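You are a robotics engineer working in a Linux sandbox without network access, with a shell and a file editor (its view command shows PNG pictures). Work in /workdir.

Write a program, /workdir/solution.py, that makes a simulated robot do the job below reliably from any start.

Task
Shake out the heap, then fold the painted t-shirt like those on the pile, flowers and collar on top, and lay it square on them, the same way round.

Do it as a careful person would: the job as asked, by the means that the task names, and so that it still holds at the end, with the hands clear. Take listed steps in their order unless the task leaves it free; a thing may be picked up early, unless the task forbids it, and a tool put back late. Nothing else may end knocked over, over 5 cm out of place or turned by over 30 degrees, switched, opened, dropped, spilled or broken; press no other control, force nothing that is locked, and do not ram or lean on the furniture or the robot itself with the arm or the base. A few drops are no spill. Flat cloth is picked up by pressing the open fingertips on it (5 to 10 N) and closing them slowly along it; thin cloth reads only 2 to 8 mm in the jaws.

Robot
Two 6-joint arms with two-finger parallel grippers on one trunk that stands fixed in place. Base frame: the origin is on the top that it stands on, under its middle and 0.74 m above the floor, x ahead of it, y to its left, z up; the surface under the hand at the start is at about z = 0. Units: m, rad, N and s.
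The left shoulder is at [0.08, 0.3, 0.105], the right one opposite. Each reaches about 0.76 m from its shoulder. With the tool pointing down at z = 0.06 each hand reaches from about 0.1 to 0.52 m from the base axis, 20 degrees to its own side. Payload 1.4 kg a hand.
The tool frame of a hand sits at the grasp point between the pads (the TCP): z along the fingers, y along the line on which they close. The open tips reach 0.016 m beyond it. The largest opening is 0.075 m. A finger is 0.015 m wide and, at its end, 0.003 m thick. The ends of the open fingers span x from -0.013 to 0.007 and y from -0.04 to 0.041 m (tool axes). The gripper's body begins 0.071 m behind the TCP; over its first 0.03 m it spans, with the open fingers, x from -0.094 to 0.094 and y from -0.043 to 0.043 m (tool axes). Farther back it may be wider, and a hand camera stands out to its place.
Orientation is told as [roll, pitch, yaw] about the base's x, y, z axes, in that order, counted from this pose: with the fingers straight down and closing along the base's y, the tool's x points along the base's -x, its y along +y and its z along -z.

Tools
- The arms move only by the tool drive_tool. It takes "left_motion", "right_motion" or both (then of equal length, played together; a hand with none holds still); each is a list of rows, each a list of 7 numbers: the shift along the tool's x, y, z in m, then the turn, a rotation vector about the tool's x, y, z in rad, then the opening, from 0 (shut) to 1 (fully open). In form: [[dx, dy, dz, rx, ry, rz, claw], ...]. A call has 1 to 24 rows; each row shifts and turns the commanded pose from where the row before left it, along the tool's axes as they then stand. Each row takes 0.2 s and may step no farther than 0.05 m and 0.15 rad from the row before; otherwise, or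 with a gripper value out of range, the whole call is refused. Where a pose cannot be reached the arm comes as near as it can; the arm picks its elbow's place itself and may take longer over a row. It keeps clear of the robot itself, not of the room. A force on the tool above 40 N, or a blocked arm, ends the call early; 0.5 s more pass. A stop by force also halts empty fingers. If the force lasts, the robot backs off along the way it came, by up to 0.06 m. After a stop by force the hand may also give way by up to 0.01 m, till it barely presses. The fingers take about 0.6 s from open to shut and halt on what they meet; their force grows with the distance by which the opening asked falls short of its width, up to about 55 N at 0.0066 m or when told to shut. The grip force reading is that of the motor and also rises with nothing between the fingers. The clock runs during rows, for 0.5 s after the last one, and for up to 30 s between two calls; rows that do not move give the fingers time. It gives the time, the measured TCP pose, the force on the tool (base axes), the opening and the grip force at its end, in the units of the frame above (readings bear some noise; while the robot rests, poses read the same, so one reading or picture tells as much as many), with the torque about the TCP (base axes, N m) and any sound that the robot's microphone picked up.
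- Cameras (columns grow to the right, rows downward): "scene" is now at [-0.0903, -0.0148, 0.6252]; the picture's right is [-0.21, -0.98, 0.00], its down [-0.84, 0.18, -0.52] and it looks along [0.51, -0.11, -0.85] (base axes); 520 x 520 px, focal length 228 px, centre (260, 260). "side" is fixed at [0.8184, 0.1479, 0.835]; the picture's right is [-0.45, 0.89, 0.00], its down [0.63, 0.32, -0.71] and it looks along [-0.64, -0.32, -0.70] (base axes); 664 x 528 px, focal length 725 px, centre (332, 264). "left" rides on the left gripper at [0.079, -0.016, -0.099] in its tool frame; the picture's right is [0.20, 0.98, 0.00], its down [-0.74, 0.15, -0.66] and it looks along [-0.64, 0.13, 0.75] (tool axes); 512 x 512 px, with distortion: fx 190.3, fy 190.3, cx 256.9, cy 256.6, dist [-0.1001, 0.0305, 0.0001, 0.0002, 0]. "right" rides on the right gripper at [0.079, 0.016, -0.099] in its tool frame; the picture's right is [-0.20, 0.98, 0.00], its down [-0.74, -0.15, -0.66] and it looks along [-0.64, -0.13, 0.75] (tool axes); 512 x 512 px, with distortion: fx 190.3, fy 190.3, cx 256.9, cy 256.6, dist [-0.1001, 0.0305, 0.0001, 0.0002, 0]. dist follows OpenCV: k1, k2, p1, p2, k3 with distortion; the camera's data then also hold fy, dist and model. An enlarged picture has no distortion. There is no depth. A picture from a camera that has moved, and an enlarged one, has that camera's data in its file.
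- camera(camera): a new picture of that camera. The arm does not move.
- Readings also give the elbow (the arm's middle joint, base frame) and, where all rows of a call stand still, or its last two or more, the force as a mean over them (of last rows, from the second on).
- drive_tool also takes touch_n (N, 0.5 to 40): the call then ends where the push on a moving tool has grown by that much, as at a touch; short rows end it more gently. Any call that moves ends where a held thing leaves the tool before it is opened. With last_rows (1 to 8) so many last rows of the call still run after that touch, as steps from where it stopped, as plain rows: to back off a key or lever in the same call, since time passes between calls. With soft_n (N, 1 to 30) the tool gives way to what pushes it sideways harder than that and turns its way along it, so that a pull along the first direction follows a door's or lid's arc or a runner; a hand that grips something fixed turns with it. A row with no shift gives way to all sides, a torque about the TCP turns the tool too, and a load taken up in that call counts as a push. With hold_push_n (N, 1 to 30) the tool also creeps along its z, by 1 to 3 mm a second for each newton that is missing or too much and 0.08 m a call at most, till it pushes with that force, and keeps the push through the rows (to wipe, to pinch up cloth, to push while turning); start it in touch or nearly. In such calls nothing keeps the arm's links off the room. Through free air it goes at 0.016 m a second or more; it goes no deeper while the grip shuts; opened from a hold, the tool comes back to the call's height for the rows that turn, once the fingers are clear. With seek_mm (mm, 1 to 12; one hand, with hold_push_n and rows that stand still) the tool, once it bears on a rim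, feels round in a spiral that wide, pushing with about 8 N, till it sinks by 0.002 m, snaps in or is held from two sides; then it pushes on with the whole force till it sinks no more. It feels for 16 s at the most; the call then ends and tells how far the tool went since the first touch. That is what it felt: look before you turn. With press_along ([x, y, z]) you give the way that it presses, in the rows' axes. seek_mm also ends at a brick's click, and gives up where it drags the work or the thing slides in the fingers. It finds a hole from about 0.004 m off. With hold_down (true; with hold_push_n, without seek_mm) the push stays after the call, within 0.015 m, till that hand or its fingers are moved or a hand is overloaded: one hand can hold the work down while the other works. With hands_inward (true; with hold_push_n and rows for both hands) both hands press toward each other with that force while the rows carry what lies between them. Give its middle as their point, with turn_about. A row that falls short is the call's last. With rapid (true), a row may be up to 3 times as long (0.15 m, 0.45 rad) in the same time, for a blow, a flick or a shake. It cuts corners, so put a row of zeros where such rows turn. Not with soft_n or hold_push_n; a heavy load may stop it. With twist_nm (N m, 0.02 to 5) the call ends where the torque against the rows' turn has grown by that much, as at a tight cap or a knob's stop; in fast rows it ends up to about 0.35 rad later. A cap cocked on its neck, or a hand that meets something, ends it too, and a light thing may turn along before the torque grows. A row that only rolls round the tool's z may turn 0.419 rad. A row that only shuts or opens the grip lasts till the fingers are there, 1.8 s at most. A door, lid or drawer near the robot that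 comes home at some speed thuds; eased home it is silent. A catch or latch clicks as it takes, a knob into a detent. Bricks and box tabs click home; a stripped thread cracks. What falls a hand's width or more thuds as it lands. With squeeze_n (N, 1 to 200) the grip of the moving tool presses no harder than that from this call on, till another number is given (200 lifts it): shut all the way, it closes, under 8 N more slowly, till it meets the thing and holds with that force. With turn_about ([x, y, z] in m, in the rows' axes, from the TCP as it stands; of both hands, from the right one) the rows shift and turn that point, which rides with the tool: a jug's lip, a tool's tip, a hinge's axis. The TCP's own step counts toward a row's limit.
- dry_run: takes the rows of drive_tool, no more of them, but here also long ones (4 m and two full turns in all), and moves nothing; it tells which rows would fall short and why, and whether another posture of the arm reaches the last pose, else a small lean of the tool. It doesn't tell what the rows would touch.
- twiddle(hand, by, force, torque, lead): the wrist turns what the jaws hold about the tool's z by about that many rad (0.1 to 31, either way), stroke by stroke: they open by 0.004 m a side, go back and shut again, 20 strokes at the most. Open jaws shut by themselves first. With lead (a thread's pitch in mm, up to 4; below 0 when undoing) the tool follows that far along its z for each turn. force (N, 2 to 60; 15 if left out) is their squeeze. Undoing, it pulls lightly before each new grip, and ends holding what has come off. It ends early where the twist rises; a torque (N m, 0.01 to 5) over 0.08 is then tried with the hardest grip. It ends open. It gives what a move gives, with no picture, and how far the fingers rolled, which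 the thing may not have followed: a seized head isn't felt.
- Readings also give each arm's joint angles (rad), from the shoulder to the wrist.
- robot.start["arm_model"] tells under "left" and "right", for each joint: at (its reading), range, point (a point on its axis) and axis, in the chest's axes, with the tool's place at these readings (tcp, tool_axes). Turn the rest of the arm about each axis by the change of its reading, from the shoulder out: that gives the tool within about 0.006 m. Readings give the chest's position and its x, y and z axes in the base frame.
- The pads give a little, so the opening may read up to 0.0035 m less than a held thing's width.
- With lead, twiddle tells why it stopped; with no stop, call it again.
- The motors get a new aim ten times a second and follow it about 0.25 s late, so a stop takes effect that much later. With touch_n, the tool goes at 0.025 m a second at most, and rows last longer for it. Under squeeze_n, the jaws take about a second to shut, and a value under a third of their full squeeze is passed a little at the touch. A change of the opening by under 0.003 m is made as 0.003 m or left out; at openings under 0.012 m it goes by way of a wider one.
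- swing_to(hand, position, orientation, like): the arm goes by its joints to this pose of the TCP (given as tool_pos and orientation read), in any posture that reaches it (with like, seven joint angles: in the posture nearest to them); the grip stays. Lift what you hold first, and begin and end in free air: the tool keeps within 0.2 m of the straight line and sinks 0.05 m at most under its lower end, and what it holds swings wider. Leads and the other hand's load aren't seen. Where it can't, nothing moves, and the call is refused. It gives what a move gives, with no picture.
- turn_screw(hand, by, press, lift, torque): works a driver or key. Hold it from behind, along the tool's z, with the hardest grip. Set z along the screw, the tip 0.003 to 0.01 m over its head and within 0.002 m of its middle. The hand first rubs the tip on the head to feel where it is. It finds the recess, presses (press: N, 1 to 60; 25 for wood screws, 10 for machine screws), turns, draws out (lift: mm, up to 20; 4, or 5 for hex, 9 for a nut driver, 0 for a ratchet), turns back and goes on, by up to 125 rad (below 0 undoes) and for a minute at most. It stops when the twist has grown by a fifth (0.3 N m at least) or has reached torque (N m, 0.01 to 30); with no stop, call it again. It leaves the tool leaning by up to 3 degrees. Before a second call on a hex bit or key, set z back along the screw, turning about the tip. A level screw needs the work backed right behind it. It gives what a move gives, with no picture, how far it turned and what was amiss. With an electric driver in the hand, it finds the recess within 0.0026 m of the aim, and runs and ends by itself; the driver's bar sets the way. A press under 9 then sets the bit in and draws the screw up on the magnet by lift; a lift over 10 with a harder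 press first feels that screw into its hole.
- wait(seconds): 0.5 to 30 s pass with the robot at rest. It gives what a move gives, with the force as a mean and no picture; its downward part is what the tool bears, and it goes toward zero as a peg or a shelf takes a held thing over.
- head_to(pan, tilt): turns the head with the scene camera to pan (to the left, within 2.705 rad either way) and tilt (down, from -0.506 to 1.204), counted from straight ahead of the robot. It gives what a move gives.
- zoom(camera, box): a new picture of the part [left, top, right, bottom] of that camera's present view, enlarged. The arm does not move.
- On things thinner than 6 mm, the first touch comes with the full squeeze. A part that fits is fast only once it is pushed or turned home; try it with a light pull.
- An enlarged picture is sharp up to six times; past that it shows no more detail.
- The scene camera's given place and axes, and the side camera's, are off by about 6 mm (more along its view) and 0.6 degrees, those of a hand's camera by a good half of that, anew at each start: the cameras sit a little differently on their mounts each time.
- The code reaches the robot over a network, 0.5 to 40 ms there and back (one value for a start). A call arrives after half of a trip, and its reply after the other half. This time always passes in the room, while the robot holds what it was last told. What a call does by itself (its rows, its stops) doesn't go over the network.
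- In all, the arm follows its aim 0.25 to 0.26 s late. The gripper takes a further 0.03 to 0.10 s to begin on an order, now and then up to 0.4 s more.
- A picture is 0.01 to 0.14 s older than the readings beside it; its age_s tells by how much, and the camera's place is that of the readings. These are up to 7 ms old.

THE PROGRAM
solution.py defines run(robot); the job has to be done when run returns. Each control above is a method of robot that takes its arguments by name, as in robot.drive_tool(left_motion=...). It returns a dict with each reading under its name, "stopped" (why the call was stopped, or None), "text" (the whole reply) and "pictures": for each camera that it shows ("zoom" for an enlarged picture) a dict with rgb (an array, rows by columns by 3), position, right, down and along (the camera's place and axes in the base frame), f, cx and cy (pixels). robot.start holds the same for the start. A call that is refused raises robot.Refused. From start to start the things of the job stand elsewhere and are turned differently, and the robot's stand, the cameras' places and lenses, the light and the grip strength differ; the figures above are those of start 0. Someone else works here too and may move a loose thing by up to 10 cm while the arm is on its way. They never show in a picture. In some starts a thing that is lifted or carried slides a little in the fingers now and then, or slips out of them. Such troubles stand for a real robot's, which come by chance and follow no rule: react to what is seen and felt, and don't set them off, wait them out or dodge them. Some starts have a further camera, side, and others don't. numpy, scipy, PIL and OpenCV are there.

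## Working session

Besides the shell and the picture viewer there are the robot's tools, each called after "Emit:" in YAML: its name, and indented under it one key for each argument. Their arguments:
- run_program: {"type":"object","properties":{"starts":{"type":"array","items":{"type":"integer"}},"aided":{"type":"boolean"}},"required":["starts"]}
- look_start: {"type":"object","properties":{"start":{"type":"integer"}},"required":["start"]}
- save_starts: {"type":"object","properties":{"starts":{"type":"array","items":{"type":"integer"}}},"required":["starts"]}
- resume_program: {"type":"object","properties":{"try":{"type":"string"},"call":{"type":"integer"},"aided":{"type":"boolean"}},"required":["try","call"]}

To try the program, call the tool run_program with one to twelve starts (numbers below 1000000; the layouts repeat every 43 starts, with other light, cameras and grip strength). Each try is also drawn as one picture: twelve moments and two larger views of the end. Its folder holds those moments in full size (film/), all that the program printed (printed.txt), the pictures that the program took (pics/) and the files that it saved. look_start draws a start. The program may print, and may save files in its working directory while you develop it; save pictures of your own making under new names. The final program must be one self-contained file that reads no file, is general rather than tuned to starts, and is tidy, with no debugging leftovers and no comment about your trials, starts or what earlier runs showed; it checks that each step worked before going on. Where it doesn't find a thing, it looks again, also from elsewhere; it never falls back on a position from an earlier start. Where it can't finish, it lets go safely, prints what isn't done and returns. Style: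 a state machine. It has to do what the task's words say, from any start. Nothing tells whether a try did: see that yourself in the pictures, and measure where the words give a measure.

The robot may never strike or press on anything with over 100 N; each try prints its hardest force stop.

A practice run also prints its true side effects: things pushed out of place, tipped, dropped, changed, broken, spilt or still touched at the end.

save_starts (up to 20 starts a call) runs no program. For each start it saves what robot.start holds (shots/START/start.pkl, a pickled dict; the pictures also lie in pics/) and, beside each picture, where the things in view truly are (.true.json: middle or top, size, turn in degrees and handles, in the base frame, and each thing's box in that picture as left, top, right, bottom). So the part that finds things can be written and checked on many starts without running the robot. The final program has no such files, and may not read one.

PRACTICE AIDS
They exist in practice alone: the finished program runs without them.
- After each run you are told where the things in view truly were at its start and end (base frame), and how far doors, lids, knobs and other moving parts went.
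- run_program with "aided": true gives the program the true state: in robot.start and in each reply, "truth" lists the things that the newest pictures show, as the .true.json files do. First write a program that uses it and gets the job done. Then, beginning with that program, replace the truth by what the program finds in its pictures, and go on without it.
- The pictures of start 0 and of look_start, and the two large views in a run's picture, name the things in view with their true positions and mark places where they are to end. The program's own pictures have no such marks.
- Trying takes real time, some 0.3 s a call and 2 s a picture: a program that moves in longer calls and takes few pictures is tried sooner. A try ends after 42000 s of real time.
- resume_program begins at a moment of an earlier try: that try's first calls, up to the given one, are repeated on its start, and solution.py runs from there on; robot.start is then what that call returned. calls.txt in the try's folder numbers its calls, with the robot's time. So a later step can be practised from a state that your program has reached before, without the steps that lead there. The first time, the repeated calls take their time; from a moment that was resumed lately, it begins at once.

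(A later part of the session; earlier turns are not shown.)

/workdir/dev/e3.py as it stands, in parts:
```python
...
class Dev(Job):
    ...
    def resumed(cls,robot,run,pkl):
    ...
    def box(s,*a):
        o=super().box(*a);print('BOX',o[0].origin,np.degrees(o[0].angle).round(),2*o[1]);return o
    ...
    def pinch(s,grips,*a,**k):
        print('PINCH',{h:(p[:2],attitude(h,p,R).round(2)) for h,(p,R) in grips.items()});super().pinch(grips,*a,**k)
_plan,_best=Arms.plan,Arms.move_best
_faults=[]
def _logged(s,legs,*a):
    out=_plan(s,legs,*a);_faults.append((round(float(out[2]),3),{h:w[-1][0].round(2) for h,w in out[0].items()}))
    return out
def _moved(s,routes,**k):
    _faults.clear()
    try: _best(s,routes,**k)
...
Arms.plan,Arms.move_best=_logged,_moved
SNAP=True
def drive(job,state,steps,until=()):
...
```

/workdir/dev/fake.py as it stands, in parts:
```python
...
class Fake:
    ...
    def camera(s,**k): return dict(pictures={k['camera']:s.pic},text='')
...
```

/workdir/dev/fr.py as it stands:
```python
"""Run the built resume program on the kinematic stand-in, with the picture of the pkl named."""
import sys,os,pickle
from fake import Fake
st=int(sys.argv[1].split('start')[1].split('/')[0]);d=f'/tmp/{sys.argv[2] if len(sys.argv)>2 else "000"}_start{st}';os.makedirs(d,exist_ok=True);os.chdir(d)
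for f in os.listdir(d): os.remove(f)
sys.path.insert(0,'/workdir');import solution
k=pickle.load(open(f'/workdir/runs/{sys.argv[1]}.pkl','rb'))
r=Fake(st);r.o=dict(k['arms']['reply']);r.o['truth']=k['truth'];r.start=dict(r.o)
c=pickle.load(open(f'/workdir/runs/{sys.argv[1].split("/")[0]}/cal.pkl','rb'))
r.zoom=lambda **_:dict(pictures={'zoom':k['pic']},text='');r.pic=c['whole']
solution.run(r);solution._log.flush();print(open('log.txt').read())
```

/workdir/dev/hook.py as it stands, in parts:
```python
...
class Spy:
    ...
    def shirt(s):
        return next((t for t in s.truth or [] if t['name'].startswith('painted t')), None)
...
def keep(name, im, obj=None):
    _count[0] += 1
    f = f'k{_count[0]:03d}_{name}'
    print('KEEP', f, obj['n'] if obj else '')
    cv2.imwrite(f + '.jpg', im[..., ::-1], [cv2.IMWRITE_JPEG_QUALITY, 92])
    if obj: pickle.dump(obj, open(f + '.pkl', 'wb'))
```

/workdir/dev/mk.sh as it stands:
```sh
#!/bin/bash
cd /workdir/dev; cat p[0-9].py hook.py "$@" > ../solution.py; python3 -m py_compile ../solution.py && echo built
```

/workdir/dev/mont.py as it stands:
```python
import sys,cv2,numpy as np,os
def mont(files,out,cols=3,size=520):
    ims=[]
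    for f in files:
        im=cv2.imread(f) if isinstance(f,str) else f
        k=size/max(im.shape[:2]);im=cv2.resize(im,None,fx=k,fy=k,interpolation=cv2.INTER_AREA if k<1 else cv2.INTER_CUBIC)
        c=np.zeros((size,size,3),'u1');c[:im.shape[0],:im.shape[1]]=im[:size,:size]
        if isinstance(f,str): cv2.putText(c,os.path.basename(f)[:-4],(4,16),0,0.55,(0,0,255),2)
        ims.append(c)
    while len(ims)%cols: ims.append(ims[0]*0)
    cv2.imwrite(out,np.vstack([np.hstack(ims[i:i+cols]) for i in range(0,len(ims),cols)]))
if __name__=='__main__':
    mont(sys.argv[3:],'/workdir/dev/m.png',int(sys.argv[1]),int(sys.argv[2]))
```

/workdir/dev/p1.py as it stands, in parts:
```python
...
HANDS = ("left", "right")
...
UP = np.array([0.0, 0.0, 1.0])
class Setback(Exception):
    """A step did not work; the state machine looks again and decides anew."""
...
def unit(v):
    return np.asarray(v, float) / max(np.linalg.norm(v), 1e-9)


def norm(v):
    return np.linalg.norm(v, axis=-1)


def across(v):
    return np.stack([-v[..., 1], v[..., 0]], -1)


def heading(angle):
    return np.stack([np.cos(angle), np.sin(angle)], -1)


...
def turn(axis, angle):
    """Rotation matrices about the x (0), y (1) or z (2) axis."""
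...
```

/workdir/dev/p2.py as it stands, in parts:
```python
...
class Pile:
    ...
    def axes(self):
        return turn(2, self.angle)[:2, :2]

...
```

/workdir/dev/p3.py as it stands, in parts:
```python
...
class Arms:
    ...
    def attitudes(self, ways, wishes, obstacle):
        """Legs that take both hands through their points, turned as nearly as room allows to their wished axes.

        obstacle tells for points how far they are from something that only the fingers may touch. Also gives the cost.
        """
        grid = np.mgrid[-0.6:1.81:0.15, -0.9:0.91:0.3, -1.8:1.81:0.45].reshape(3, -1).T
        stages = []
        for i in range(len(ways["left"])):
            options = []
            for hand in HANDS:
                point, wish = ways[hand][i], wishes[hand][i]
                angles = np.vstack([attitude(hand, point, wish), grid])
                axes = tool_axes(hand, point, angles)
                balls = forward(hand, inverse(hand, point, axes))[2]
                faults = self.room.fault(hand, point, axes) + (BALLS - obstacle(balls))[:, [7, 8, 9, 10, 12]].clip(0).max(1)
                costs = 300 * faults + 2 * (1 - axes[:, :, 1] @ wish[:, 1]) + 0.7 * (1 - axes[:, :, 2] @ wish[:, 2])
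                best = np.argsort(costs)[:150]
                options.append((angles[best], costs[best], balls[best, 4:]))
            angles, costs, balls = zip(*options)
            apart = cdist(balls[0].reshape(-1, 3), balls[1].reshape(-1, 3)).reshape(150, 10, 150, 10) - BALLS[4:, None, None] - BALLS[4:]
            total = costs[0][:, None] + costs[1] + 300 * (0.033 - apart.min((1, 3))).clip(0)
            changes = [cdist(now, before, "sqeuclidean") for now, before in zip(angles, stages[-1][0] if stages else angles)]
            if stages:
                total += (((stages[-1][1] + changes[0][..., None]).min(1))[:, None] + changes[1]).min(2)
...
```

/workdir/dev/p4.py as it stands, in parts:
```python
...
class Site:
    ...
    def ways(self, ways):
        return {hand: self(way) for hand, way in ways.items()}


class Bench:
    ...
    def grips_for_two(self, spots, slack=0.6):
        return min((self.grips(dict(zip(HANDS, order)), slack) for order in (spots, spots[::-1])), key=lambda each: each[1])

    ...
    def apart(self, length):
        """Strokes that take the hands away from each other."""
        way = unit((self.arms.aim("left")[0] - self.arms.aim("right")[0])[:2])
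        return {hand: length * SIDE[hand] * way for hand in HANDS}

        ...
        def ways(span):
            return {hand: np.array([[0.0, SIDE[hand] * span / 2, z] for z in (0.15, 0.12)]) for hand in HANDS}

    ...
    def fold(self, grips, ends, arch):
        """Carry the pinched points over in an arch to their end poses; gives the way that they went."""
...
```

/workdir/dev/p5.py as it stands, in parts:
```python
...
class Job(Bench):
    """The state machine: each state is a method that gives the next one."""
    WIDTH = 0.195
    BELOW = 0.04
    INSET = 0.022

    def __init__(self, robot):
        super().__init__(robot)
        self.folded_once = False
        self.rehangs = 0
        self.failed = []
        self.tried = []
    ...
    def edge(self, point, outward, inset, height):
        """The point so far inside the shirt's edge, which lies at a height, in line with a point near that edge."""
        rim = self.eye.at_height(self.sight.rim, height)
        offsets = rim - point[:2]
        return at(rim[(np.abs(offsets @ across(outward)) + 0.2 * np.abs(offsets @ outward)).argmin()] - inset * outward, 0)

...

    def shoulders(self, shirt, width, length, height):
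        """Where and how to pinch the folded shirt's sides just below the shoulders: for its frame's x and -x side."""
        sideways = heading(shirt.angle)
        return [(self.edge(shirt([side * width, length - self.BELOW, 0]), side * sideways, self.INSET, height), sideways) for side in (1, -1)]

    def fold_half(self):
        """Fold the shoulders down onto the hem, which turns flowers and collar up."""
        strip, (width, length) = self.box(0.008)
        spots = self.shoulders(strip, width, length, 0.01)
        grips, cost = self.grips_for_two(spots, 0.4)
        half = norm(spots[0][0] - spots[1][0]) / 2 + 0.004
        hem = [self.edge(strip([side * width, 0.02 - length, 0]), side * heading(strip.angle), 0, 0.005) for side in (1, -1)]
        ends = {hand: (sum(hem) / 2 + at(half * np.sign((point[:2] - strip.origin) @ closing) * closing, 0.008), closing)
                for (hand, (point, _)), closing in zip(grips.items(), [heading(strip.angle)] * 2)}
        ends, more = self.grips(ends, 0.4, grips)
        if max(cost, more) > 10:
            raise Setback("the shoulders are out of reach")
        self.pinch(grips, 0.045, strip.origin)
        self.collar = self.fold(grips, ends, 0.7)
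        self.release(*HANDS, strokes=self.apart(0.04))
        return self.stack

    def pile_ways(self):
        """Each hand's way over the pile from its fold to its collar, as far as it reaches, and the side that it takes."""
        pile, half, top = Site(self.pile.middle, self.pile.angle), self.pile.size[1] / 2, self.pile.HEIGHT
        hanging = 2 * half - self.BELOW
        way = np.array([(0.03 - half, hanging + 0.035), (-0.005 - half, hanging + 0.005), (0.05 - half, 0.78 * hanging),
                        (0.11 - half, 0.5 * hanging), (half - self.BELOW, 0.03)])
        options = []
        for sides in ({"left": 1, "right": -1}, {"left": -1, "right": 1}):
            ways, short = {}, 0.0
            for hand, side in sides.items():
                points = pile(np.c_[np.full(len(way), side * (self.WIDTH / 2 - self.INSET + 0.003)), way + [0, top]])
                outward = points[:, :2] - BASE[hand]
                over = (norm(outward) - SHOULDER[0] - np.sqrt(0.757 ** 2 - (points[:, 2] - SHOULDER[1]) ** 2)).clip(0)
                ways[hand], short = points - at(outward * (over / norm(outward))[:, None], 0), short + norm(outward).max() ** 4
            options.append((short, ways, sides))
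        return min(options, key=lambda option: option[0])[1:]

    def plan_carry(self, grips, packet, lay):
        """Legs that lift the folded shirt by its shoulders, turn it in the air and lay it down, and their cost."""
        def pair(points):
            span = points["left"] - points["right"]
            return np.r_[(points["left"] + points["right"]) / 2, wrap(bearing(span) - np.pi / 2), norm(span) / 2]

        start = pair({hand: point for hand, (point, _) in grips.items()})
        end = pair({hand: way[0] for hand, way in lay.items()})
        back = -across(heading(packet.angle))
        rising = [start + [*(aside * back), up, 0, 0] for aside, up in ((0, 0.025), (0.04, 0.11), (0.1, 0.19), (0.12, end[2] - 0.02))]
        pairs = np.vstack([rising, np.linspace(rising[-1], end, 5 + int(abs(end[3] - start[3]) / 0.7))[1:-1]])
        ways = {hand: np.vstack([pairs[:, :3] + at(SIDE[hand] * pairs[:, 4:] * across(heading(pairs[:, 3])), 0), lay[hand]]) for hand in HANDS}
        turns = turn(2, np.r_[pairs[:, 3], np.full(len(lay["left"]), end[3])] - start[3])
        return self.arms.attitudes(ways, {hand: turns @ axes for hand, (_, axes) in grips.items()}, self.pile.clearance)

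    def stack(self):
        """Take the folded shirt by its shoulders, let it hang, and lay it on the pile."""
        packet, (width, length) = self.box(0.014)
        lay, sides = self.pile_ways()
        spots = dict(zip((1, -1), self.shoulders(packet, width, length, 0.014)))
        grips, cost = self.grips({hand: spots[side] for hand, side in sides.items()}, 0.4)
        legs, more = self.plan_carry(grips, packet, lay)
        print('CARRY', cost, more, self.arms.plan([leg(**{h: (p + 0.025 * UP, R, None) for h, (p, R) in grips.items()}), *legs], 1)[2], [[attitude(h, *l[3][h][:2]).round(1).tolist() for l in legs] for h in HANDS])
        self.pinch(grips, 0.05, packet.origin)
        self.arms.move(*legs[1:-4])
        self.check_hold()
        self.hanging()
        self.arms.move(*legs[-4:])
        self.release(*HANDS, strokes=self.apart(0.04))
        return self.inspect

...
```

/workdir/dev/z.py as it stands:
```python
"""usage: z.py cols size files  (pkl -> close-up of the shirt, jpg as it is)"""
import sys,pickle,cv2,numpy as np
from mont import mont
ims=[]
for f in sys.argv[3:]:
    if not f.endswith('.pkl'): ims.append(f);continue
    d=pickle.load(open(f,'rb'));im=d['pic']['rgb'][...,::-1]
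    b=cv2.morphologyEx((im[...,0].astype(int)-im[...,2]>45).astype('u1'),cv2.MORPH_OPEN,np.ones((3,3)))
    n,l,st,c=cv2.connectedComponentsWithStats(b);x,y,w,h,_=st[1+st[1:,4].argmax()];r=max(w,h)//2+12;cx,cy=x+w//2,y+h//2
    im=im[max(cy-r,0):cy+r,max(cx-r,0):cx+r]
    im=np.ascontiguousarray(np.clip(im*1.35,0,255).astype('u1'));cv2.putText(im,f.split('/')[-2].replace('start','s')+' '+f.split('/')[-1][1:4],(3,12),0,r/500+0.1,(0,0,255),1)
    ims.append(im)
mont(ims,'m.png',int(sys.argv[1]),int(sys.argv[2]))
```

```bash
cd /workdir/dev; f=../runs/022_start21; cut -c1-330 $f/log.txt; python3 z.py 2 600 $f/k002*.pkl $f/film/11*.png
```

```text
STATE fold_half call 153 t 0 wall 2
TRUTH [[0.423, -0.141, 0.01], [0.368, -0.19, 0.016], [0.199, 0.101, 0.005], [0.272, 0.114, 0.005]] [0.177, 0.182, 0.002] 0.53 0.044
LOOK fold_half  area 0.081 pile [0.623 0.218] 184
KEEP k001_fold_half 154
BOX [0.296 0.012] 28.0 [0.199 0.423]
PINCH {'left': (array([0.269, 0.192]), array([ 0. , -0. ,  0.6])), 'right': (array([0.15 , 0.129]), array([ 0.18, -0.1 , -0.52]))}
  [155 drive_tool wall 3 dt 253.0 t 253.0] L [0.2865, 0.1975, 0.0742] F[0.5, -0.3, 1.6] w 0.0455 R [0.142, 0.1233, 0.0696] F[-1.1, 0.4, -0.5] w 0.0455
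  faults [0.016, 0.016, 0.07, 0.013, 0.052, 0.013] {'left': array([0.29, 0.2 , 0.06]), 'right': array([0.13, 0.12, 0.06])}
  [156 drive_tool wall 11 dt 1.9 t 254.9] L [0.2867, 0.195, 0.0193] F[1.1, 0.6, 11.1] w 0.0455 R [0.1391, 0.1201, 0.0279] F[-1.9, -3.5, 12.8] w 0.0451
  [157 drive_tool wall 25 dt 2.3 t 257.2] L [0.275, 0.1883, 0.019] F[1.7, 1.8, 9.9] w 0.0067 R [0.155, 0.1255, 0.0287] F[-1.4, 1.2, 14.8] w 0.003
  [158 drive_tool wall 13 dt 1.3 t 258.5] L [0.2681, 0.1875, 0.0412] F[1.0, -0.5, 0.0] w 0.003 R [0.1566, 0.1261, 0.0391] F[-0.8, -2.4, -1.2] w 0.003
  [159 drive_tool wall 32 dt 3.7 t 262.2] L [0.4556, -0.11, 0.0476] F[-6.6, 6.4, -0.9] w 0.003 R [0.3415, -0.1811, 0.0463] F[0.0, 1.0, 3.0] w 0.003
  faults [0.042, 0.031, 0.008] {'left': array([ 0.46, -0.12,  0.03]), 'right': array([ 0.33, -0.18,  0.03])}
  [160 drive_tool wall 20 dt 2.2 t 264.4] L [0.4897, -0.0932, 0.0989] F[-5.4, 3.8, -2.3] w 0.03 R [0.3082, -0.2018, 0.1026] F[-1.7, -0.5, -0.8] w 0.0303
STATE stack call 160 t 264.4 wall 108
  [161 drive_tool wall 5 dt 2.3 t 266.7] L [0.3554, 0.3233, 0.1703] F[2.6, -0.3, 2.0] w 0.03 R [0.5776, -0.1992, 0.1732] F[-5.6, -1.8, -2.9] w 0.0303
TRUTH [[0.421, -0.14, 0.008], [0.373, -0.19, 0.005], [0.381, -0.191, 0.027], [0.427, -0.139, 0.027]] [0.356, -0.127, 0.031] 0.24 0.062
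LOOK stack  area 0.039 pile [0.623 0.218] 184
KEEP k002_stack 162
BOX [ 0.38  -0.117] 216.0 [0.203 0.205]
CARRY 0.926105081152594 21.18125009112583 0.0008629917961833974 [[[0.6, 0.1, 0.1], [0.6, 0.1, 0.1], [0.6, 0.1, 0.2], [0.8, 0.3, 0.4], [0.8, 0.3, 0.4], [0.9, 0.6, 0.4], [1.2, 0.9, 0.5], [1.4, 0.9, 0.4], [1.4, 0.9, 0.4], [1.2, 0.9, 0.4], [0.9, 0.6, 0.9], [0.8, 0.3, 1.3]], [[0.5, 0.6, 0.9], [0.6, 0.9, 0.9], [0.8, 0.9, 0.4], [0.9, 0
PINCH {'left': (array([ 0.483, -0.122]), array([0.62, 0.1 , 0.13])), 'right': (array([ 0.364, -0.206]), array([ 0.  , -0.  ,  1.08]))}
  [163 drive_tool wall 4 dt 3.2 t 269.9] L [0.4933, -0.106, 0.0753] F[-0.8, 0.9, 0.2] w 0.05 R [0.3528, -0.2275, 0.0659] F[-1.0, -0.9, -0.7] w 0.0503
  [164 drive_tool wall 16 dt 1.7 t 271.6] L [0.4987, -0.105, 0.0209] F[2.9, -3.4, 7.1] w 0.05 R [0.351, -0.2314, 0.0225] F[-2.4, -1.4, 13.0] w 0.05
  [165 drive_tool wall 26 dt 2.5 t 274.1] L [0.486, -0.1158, 0.0202] F[4.5, -2.6, 8.7] w 0.0 R [0.368, -0.22, 0.0206] F[0.5, -2.8, 15.9] w 0.0081
  [166 drive_tool wall 15 dt 1.5 t 275.6] L [0.4814, -0.1147, 0.04] F[-4.5, 4.8, -1.1] w 0.0 R [0.3644, -0.217, 0.0329] F[0.5, 0.2, -0.6] w 0.0044
SETBACK a hand holds no cloth
STATE recover call 166 t 275.6 wall 175
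  [167 drive_tool wall 13 dt 1.8 t 277.4] L [0.4808, -0.1151, 0.0832] F[-7.3, 5.7, -2.7] w 0.0296 R [0.3631, -0.215, 0.076] F[-2.9, -0.5, -1.6] w 0.03
```

View /workdir/dev/m.png

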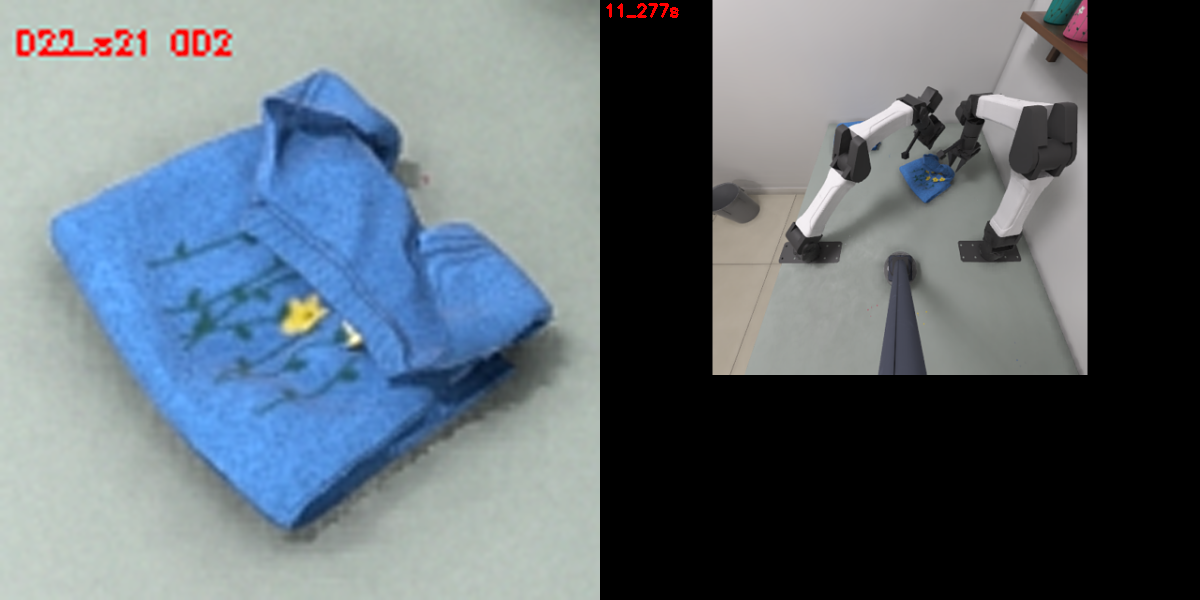

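```bash
cd /workdir/dev; python3 - <<'E'
s=open('p3.py').read()
s=s.replace('''            options = []
            for hand in HANDS:
                point, wish = ways[hand][i], wishes[hand][i]
''','''            options, edge = [], unit(ways["left"][i] - ways["right"][i])
            for hand in HANDS:
                point, wish = ways[hand][i], wishes[hand][i]
''').replace("2 * (1 - axes[:, :, 1] @ wish[:, 1]) + 0.7","2 * (1 - axes @ (edge @ wish) @ edge) + 0.7")
open('p3.py','w').write(s)
s=open('p5.py').read()
old=s[s.index('    def shoulders(self'):s.index('    def pile_ways')]
new='''    def end_spots(self, shirt, width, y, inset, height):
        """Where and how to pinch an end of the folded shirt next to its corners: on its frame's x and -x side."""
        outward = np.sign(y) * self.collar
        return [(self.edge(shirt([side * (width - self.INSET), y, 0]), outward, inset, height), outward) for side in (1, -1)]

    def fold_half(self):
        """Fold the hem up to the shoulders."""
        strip, (width, length) = self.box(0.008)
        grips, cost = self.grips_for_two(self.end_spots(strip, width, -length, 0.02, 0.005), 0.4)
        shoulders = [point for point, _ in self.end_spots(strip, width + 0.005, length, 0.022, 0.006)]
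        ends = {hand: (min(shoulders, key=lambda each: norm(each - point)) + 0.012 * UP, self.collar) for hand, (point, _) in grips.items()}
        ends, more = self.grips(ends, 0.4, grips)
        if max(cost, more) > 10:
            raise Setback("the hem is out of reach")
        self.pinch(grips, 0.04, strip.origin)
        self.fold(grips, ends, 0.7)
        self.release(*HANDS, strokes=dict.fromkeys(HANDS, 0.03 * self.collar))
        return self.stack

'''
s=s.replace(old,new)
s=s.replace('''        turns = turn(2, np.r_[pairs[:, 3], np.full(len(lay["left"]), end[3])] - start[3])
''','''        turns = turn(2, np.r_[pairs[:, 3], np.full(len(lay["left"]), end[3])] - start[3])
        pitches = np.r_[np.zeros(len(pairs)), np.linspace(0, -0.8, len(lay["left"]))]
        turns = turn(2, self.pile.angle) @ turn(0, pitches) @ turn(2, -self.pile.angle) @ turns
''')
s=s.replace("dict(zip((1, -1), self.shoulders(packet, width, length, 0.014)))","dict(zip((-1, 1), self.end_spots(packet, width, length, 0.028, 0.008)))")
s=s.replace("self.release(*HANDS, strokes=self.apart(0.04))\n        return self.inspect","self.release(*HANDS, strokes=dict.fromkeys(HANDS, 0.04 * across(heading(self.pile.angle))))\n        return self.inspect")
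s=s.replace("BELOW = 0.04","BELOW = 0.03")
open('p5.py','w').write(s)
s=open('e3.py').read()
s=s.replace(''';super().pinch(grips,*a,**k)
''',''';super().pinch(grips,*a,**k)
        if s.state in CAMS: s.cams()
    def cams(s):
        keep('cams',np.hstack([s.robot.camera(camera=h)['pictures'][h]['rgb'][100:400,160:360] for h in HANDS]))
    def release(s,*h,**k):
        if s.state in CAMS: s.cams()
        super().release(*h,**k)
''').replace("SNAP=True","SNAP=True;CAMS=()")
open('e3.py','w').write(s)
E
cat > r.py <<'E'
CAMS=('fold_half','stack')
def run(robot):
    job=Dev.resumed(Spy(robot),'021_start21','k002_fold_half')
    drive(job,job.fold_half,3)
E
./mk.sh e3.py r.py; python3 fr.py 021_start21/k002_fold_half| cut -c1-500 | grep -v '^  \[\|KEEP\|TRUTH'
```

```text
built
STATE fold_half call 153 t 0 wall 2
LOOK fold_half  area 0.081 pile [0.623 0.218] 184
BOX [0.296 0.012] 28.0 [0.198 0.423]
PINCH {'left': (array([ 0.45 , -0.111]), array([0.47, 0.43, 0.68])), 'right': (array([ 0.317, -0.187]), array([ 0.1 , -0.01, -0.08]))}
STATE stack call 164 t 12.8 wall 3
LOOK stack  area 0.081 pile [0.623 0.218] 184
BOX [0.293 0.012] 28.0 [0.196 0.419]
CARRY 0.4732978846522797 15.248225304964228 0.007871338721375479 [[[0.0, 0.3, -1.4], [0.2, 0.3, -1.4], [0.5, 0.3, -1.4], [0.5, 0.3, -1.4], [0.5, 0.3, -1.4], [0.8, 0.6, -1.4], [0.9, 0.6, -1.4], [1.2, 0.6, -1.8], [1.2, 0.6, -1.4], [1.2, 0.6, -1.4], [1.0, 0.6, -1.4], [0.9, 0.3, -1.4]], [[0.5, -0.0, 0.4], [0.6, -0.0, 0.4], [0.6, -0.3, 0.4], [0.6, -0.3, 0.4], [0.8, -0.3, 0.4], [0.9, -0.3, 0.4], [1.4, -0.3, 0.9], [1.8, -0.0, 0.9], [1.6, -0.0, 0.9], [1.6, -0.3, 0.9], [1.5, -0.6, 0.9], [1.4, -0.6, 0.9]]
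PINCH {'left': (array([0.281, 0.193]), array([-0.03,  0.1 , -1.3 ])), 'right': (array([0.139, 0.137]), array([0.1 , 0.04, 0.37]))}
  faults [0.077, 0.082, 0.061, 0.028, 0.031, 0.047] {'left': array([0.26, 0.21, 0.06]), 'right': array([0.12, 0.15, 0.06])}
SETBACK the arms have no clear way
STATE recover call 166 t 15.7 wall 4
```

Emit:
resume_program:
  try: "021_start21"
  call: 153
  aided: true

```text
start 21: the program ran to its end; ended at 265 s after 13 calls; force stops 0; side effects: none; picture: runs/023_start21/film.png
truly, at the start (base frame, m): painted t-shirt middle [0.194, 0.111, 0.028], its own corners (two of the hem, then the upper outer ends) [[0.147, 0.065, 0.002], [0.237, 0.048, 0.002], [0.276, 0.061, 0.001], [0.1, 0.112, 0.001]], the middle of its top edge [0.26, 0.188, 0.002], 20% lying open; folded blue t-shirt middle [0.613, 0.212, 0.031], turned -176.0 degrees; folded blue t-shirt middle [0.619, 0.207, 0.01], turned -178.0 degrees
truly, at the end (base frame, m): painted t-shirt middle [0.24, 0.097, 0.016], its own corners (two of the hem, then the upper outer ends) [[0.24, 0.192, 0.03], [0.17, 0.172, 0.005], [0.199, 0.099, 0.005], [0.273, 0.117, 0.005]], the middle of its top edge [0.177, 0.183, 0.002], 26% lying open; folded blue t-shirt middle [0.617, 0.208, 0.031], turned -176.0 degrees; folded blue t-shirt middle [0.623, 0.204, 0.01], turned -179.0 degrees; teal painted ornament middle [0.522, -0.405, 0.59], turned 180.0 degrees
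```

```bash
cd /workdir; ls; ls runs | tail -20; ls runs/023_start21; cat runs/023_start21/log.txt | tail -50; wc -l dev/*.py
```

```text
__pycache__
dev
pics
runs
shots
solution.py
start0
014_start7
015_start0
015_start11
015_start16
015_start2
015_start21
015_start3
015_start7
015_start9
016_start0
016_start1
016_start11
016_start7
017_start21
018_start21
019_start21
020_start21
021_start21
022_start21
023_start21
cal.pkl
calls.txt
film
film.png
k001_fold_half.jpg
k001_fold_half.pkl
k002_cams.jpg
k003_cams.jpg
k004_stack.jpg
k004_stack.pkl
log.txt
pics
printed.txt
solution.py
STATE fold_half call 153 t 0 wall 2
TRUTH [[0.423, -0.141, 0.01], [0.368, -0.19, 0.016], [0.199, 0.101, 0.005], [0.272, 0.114, 0.005]] [0.177, 0.182, 0.002] 0.53 0.044
LOOK fold_half  area 0.081 pile [0.623 0.218] 184
KEEP k001_fold_half 154
BOX [0.297 0.012] 28.0 [0.199 0.423]
PINCH {'left': (array([ 0.45 , -0.111]), array([0.47, 0.43, 0.68])), 'right': (array([ 0.315, -0.185]), array([ 0.1 , -0.01, -0.07]))}
  [155 drive_tool wall 2 dt 251.1 t 251.1] L [0.467, -0.1047, 0.0723] F[-6.2, 4.2, -0.7] w 0.0389 R [0.3319, -0.2063, 0.0687] F[2.6, 2.0, -0.2] w 0.0403
  [156 drive_tool wall 8 dt 1.7 t 252.8] L [0.4665, -0.1048, 0.0216] F[4.1, -1.4, 9.9] w 0.0389 R [0.326, -0.2075, 0.019] F[1.4, 0.5, 12.9] w 0.0403
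  [157 drive_tool wall 18 dt 2.4 t 255.2] L [0.4549, -0.1063, 0.0204] F[-3.3, 4.4, 6.2] w 0.0022 R [0.3211, -0.195, 0.0197] F[-0.5, -1.4, 14.0] w 0.0048
  [158 drive_tool wall 10 dt 1.3 t 256.5] L [0.4464, -0.1064, 0.0392] F[0.0, 0.3, 0.3] w 0.0022 R [0.3152, -0.1912, 0.0369] F[1.2, -0.1, -1.1] w 0.0019
KEEP k002_cams 
  [161 drive_tool wall 28 dt 3.9 t 260.4] L [0.2862, 0.194, 0.0498] F[0.9, -0.7, 1.3] w 0.0022 R [0.1471, 0.1371, 0.0478] F[0.2, 1.6, 1.1] w 0.0019
KEEP k003_cams 
  [164 drive_tool wall 13 dt 1.7 t 262.1] L [0.285, 0.1966, 0.0501] F[-0.1, 0.2, 0.6] w 0.0303 R [0.1465, 0.1382, 0.0455] F[-0.1, 1.6, 1.2] w 0.0296
STATE stack call 164 t 262.1 wall 86
  [165 drive_tool wall 20 dt 2.9 t 265.0] L [0.3617, 0.325, 0.1744] F[-0.7, -0.7, -1.5] w 0.0303 R [0.5789, -0.196, 0.1681] F[-4.1, -0.9, -1.8] w 0.0296
TRUTH [[0.24, 0.192, 0.03], [0.17, 0.172, 0.005], [0.199, 0.099, 0.005], [0.273, 0.117, 0.005]] [0.177, 0.183, 0.002] 0.26 0.054
LOOK stack  area 0.041 pile [0.623 0.218] 184
KEEP k004_stack 166
BOX [0.244 0.11 ] 32.0 [0.201 0.207]
CARRY 0.4242457550904508 16.08331770183652 0.0 [[[0.0, 0.3, -1.4], [0.0, 0.3, -1.4], [0.3, 0.3, -1.4], [0.5, 0.3, -1.4], [0.6, 0.6, -1.4], [0.9, 0.9, -1.4], [1.2, 0.9, -1.8], [1.6, 0.9, -1.8], [1.5, 0.9, -1.8], [1.4, 0.9, -1.8], [1.0, 0.6, -1.4], [0.9, 0.3, -1.4]], [[0.2, -0.0, 0.4], [0.3, -0.0, 0.4], [0.5, -0.0, 0.5], [0.5, -0.0, 0.4], [0.6, -0.3, 0.4], [0.9, -0.3, 0.9], [1.2, -0.3, 1.3], [1.6, -0.0, 1.3], [1.6, -0.0, 1.3], [1.6, -0.3, 1.3], [1.5, -0.6, 1.3], [1.5, -0.6, 1.3]]]
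PINCH {'left': (array([0.28 , 0.199]), array([-0.05,  0.2 , -1.33])), 'right': (array([0.14, 0.13]), array([0.08, 0.06, 0.65]))}
  faults [0.06, 0.065, 0.054, 0.019, 0.025, 0.037] {'left': array([0.26, 0.21, 0.06]), 'right': array([0.12, 0.15, 0.06])}
SETBACK the arms have no clear way
STATE recover call 166 t 265.0 wall 107
    79 dev/bot.py
     8 dev/e1.py
    34 dev/e2.py
    95 dev/e3.py
    31 dev/e4.py
     3 dev/e5.py
    32 dev/e6.py
    33 dev/fake.py
    11 dev/fr.py
    31 dev/hook.py
    46 dev/kin.py
    11 dev/lib.py
    39 dev/lib0.py
    13 dev/mont.py
    34 dev/ortho.py
   256 dev/p1.py
   353 dev/p2.py
   311 dev/p3.py
   252 dev/p4.py
   314 dev/p5.py
     4 dev/r.py
    19 dev/sheet.py
    15 dev/t1.py
    11 dev/t10.py
     9 dev/t11.py
    16 dev/t12.py
    28 dev/t13.py
    33 dev/t14.py
    14 dev/t15.py
    32 dev/t16.py
    15 dev/t17.py
    16 dev/t18.py
    27 dev/t19.py
    17 dev/t2.py
    38 dev/t20.py
    26 dev/t21.py
    25 dev/t22.py
    40 dev/t3.py
    13 dev/t4.py
    12 dev/t5.py
    16 dev/t6.py
    20 dev/t7.py
    33 dev/t8.py
    19 dev/t9.py
    13 dev/z.py
  2497 total
```

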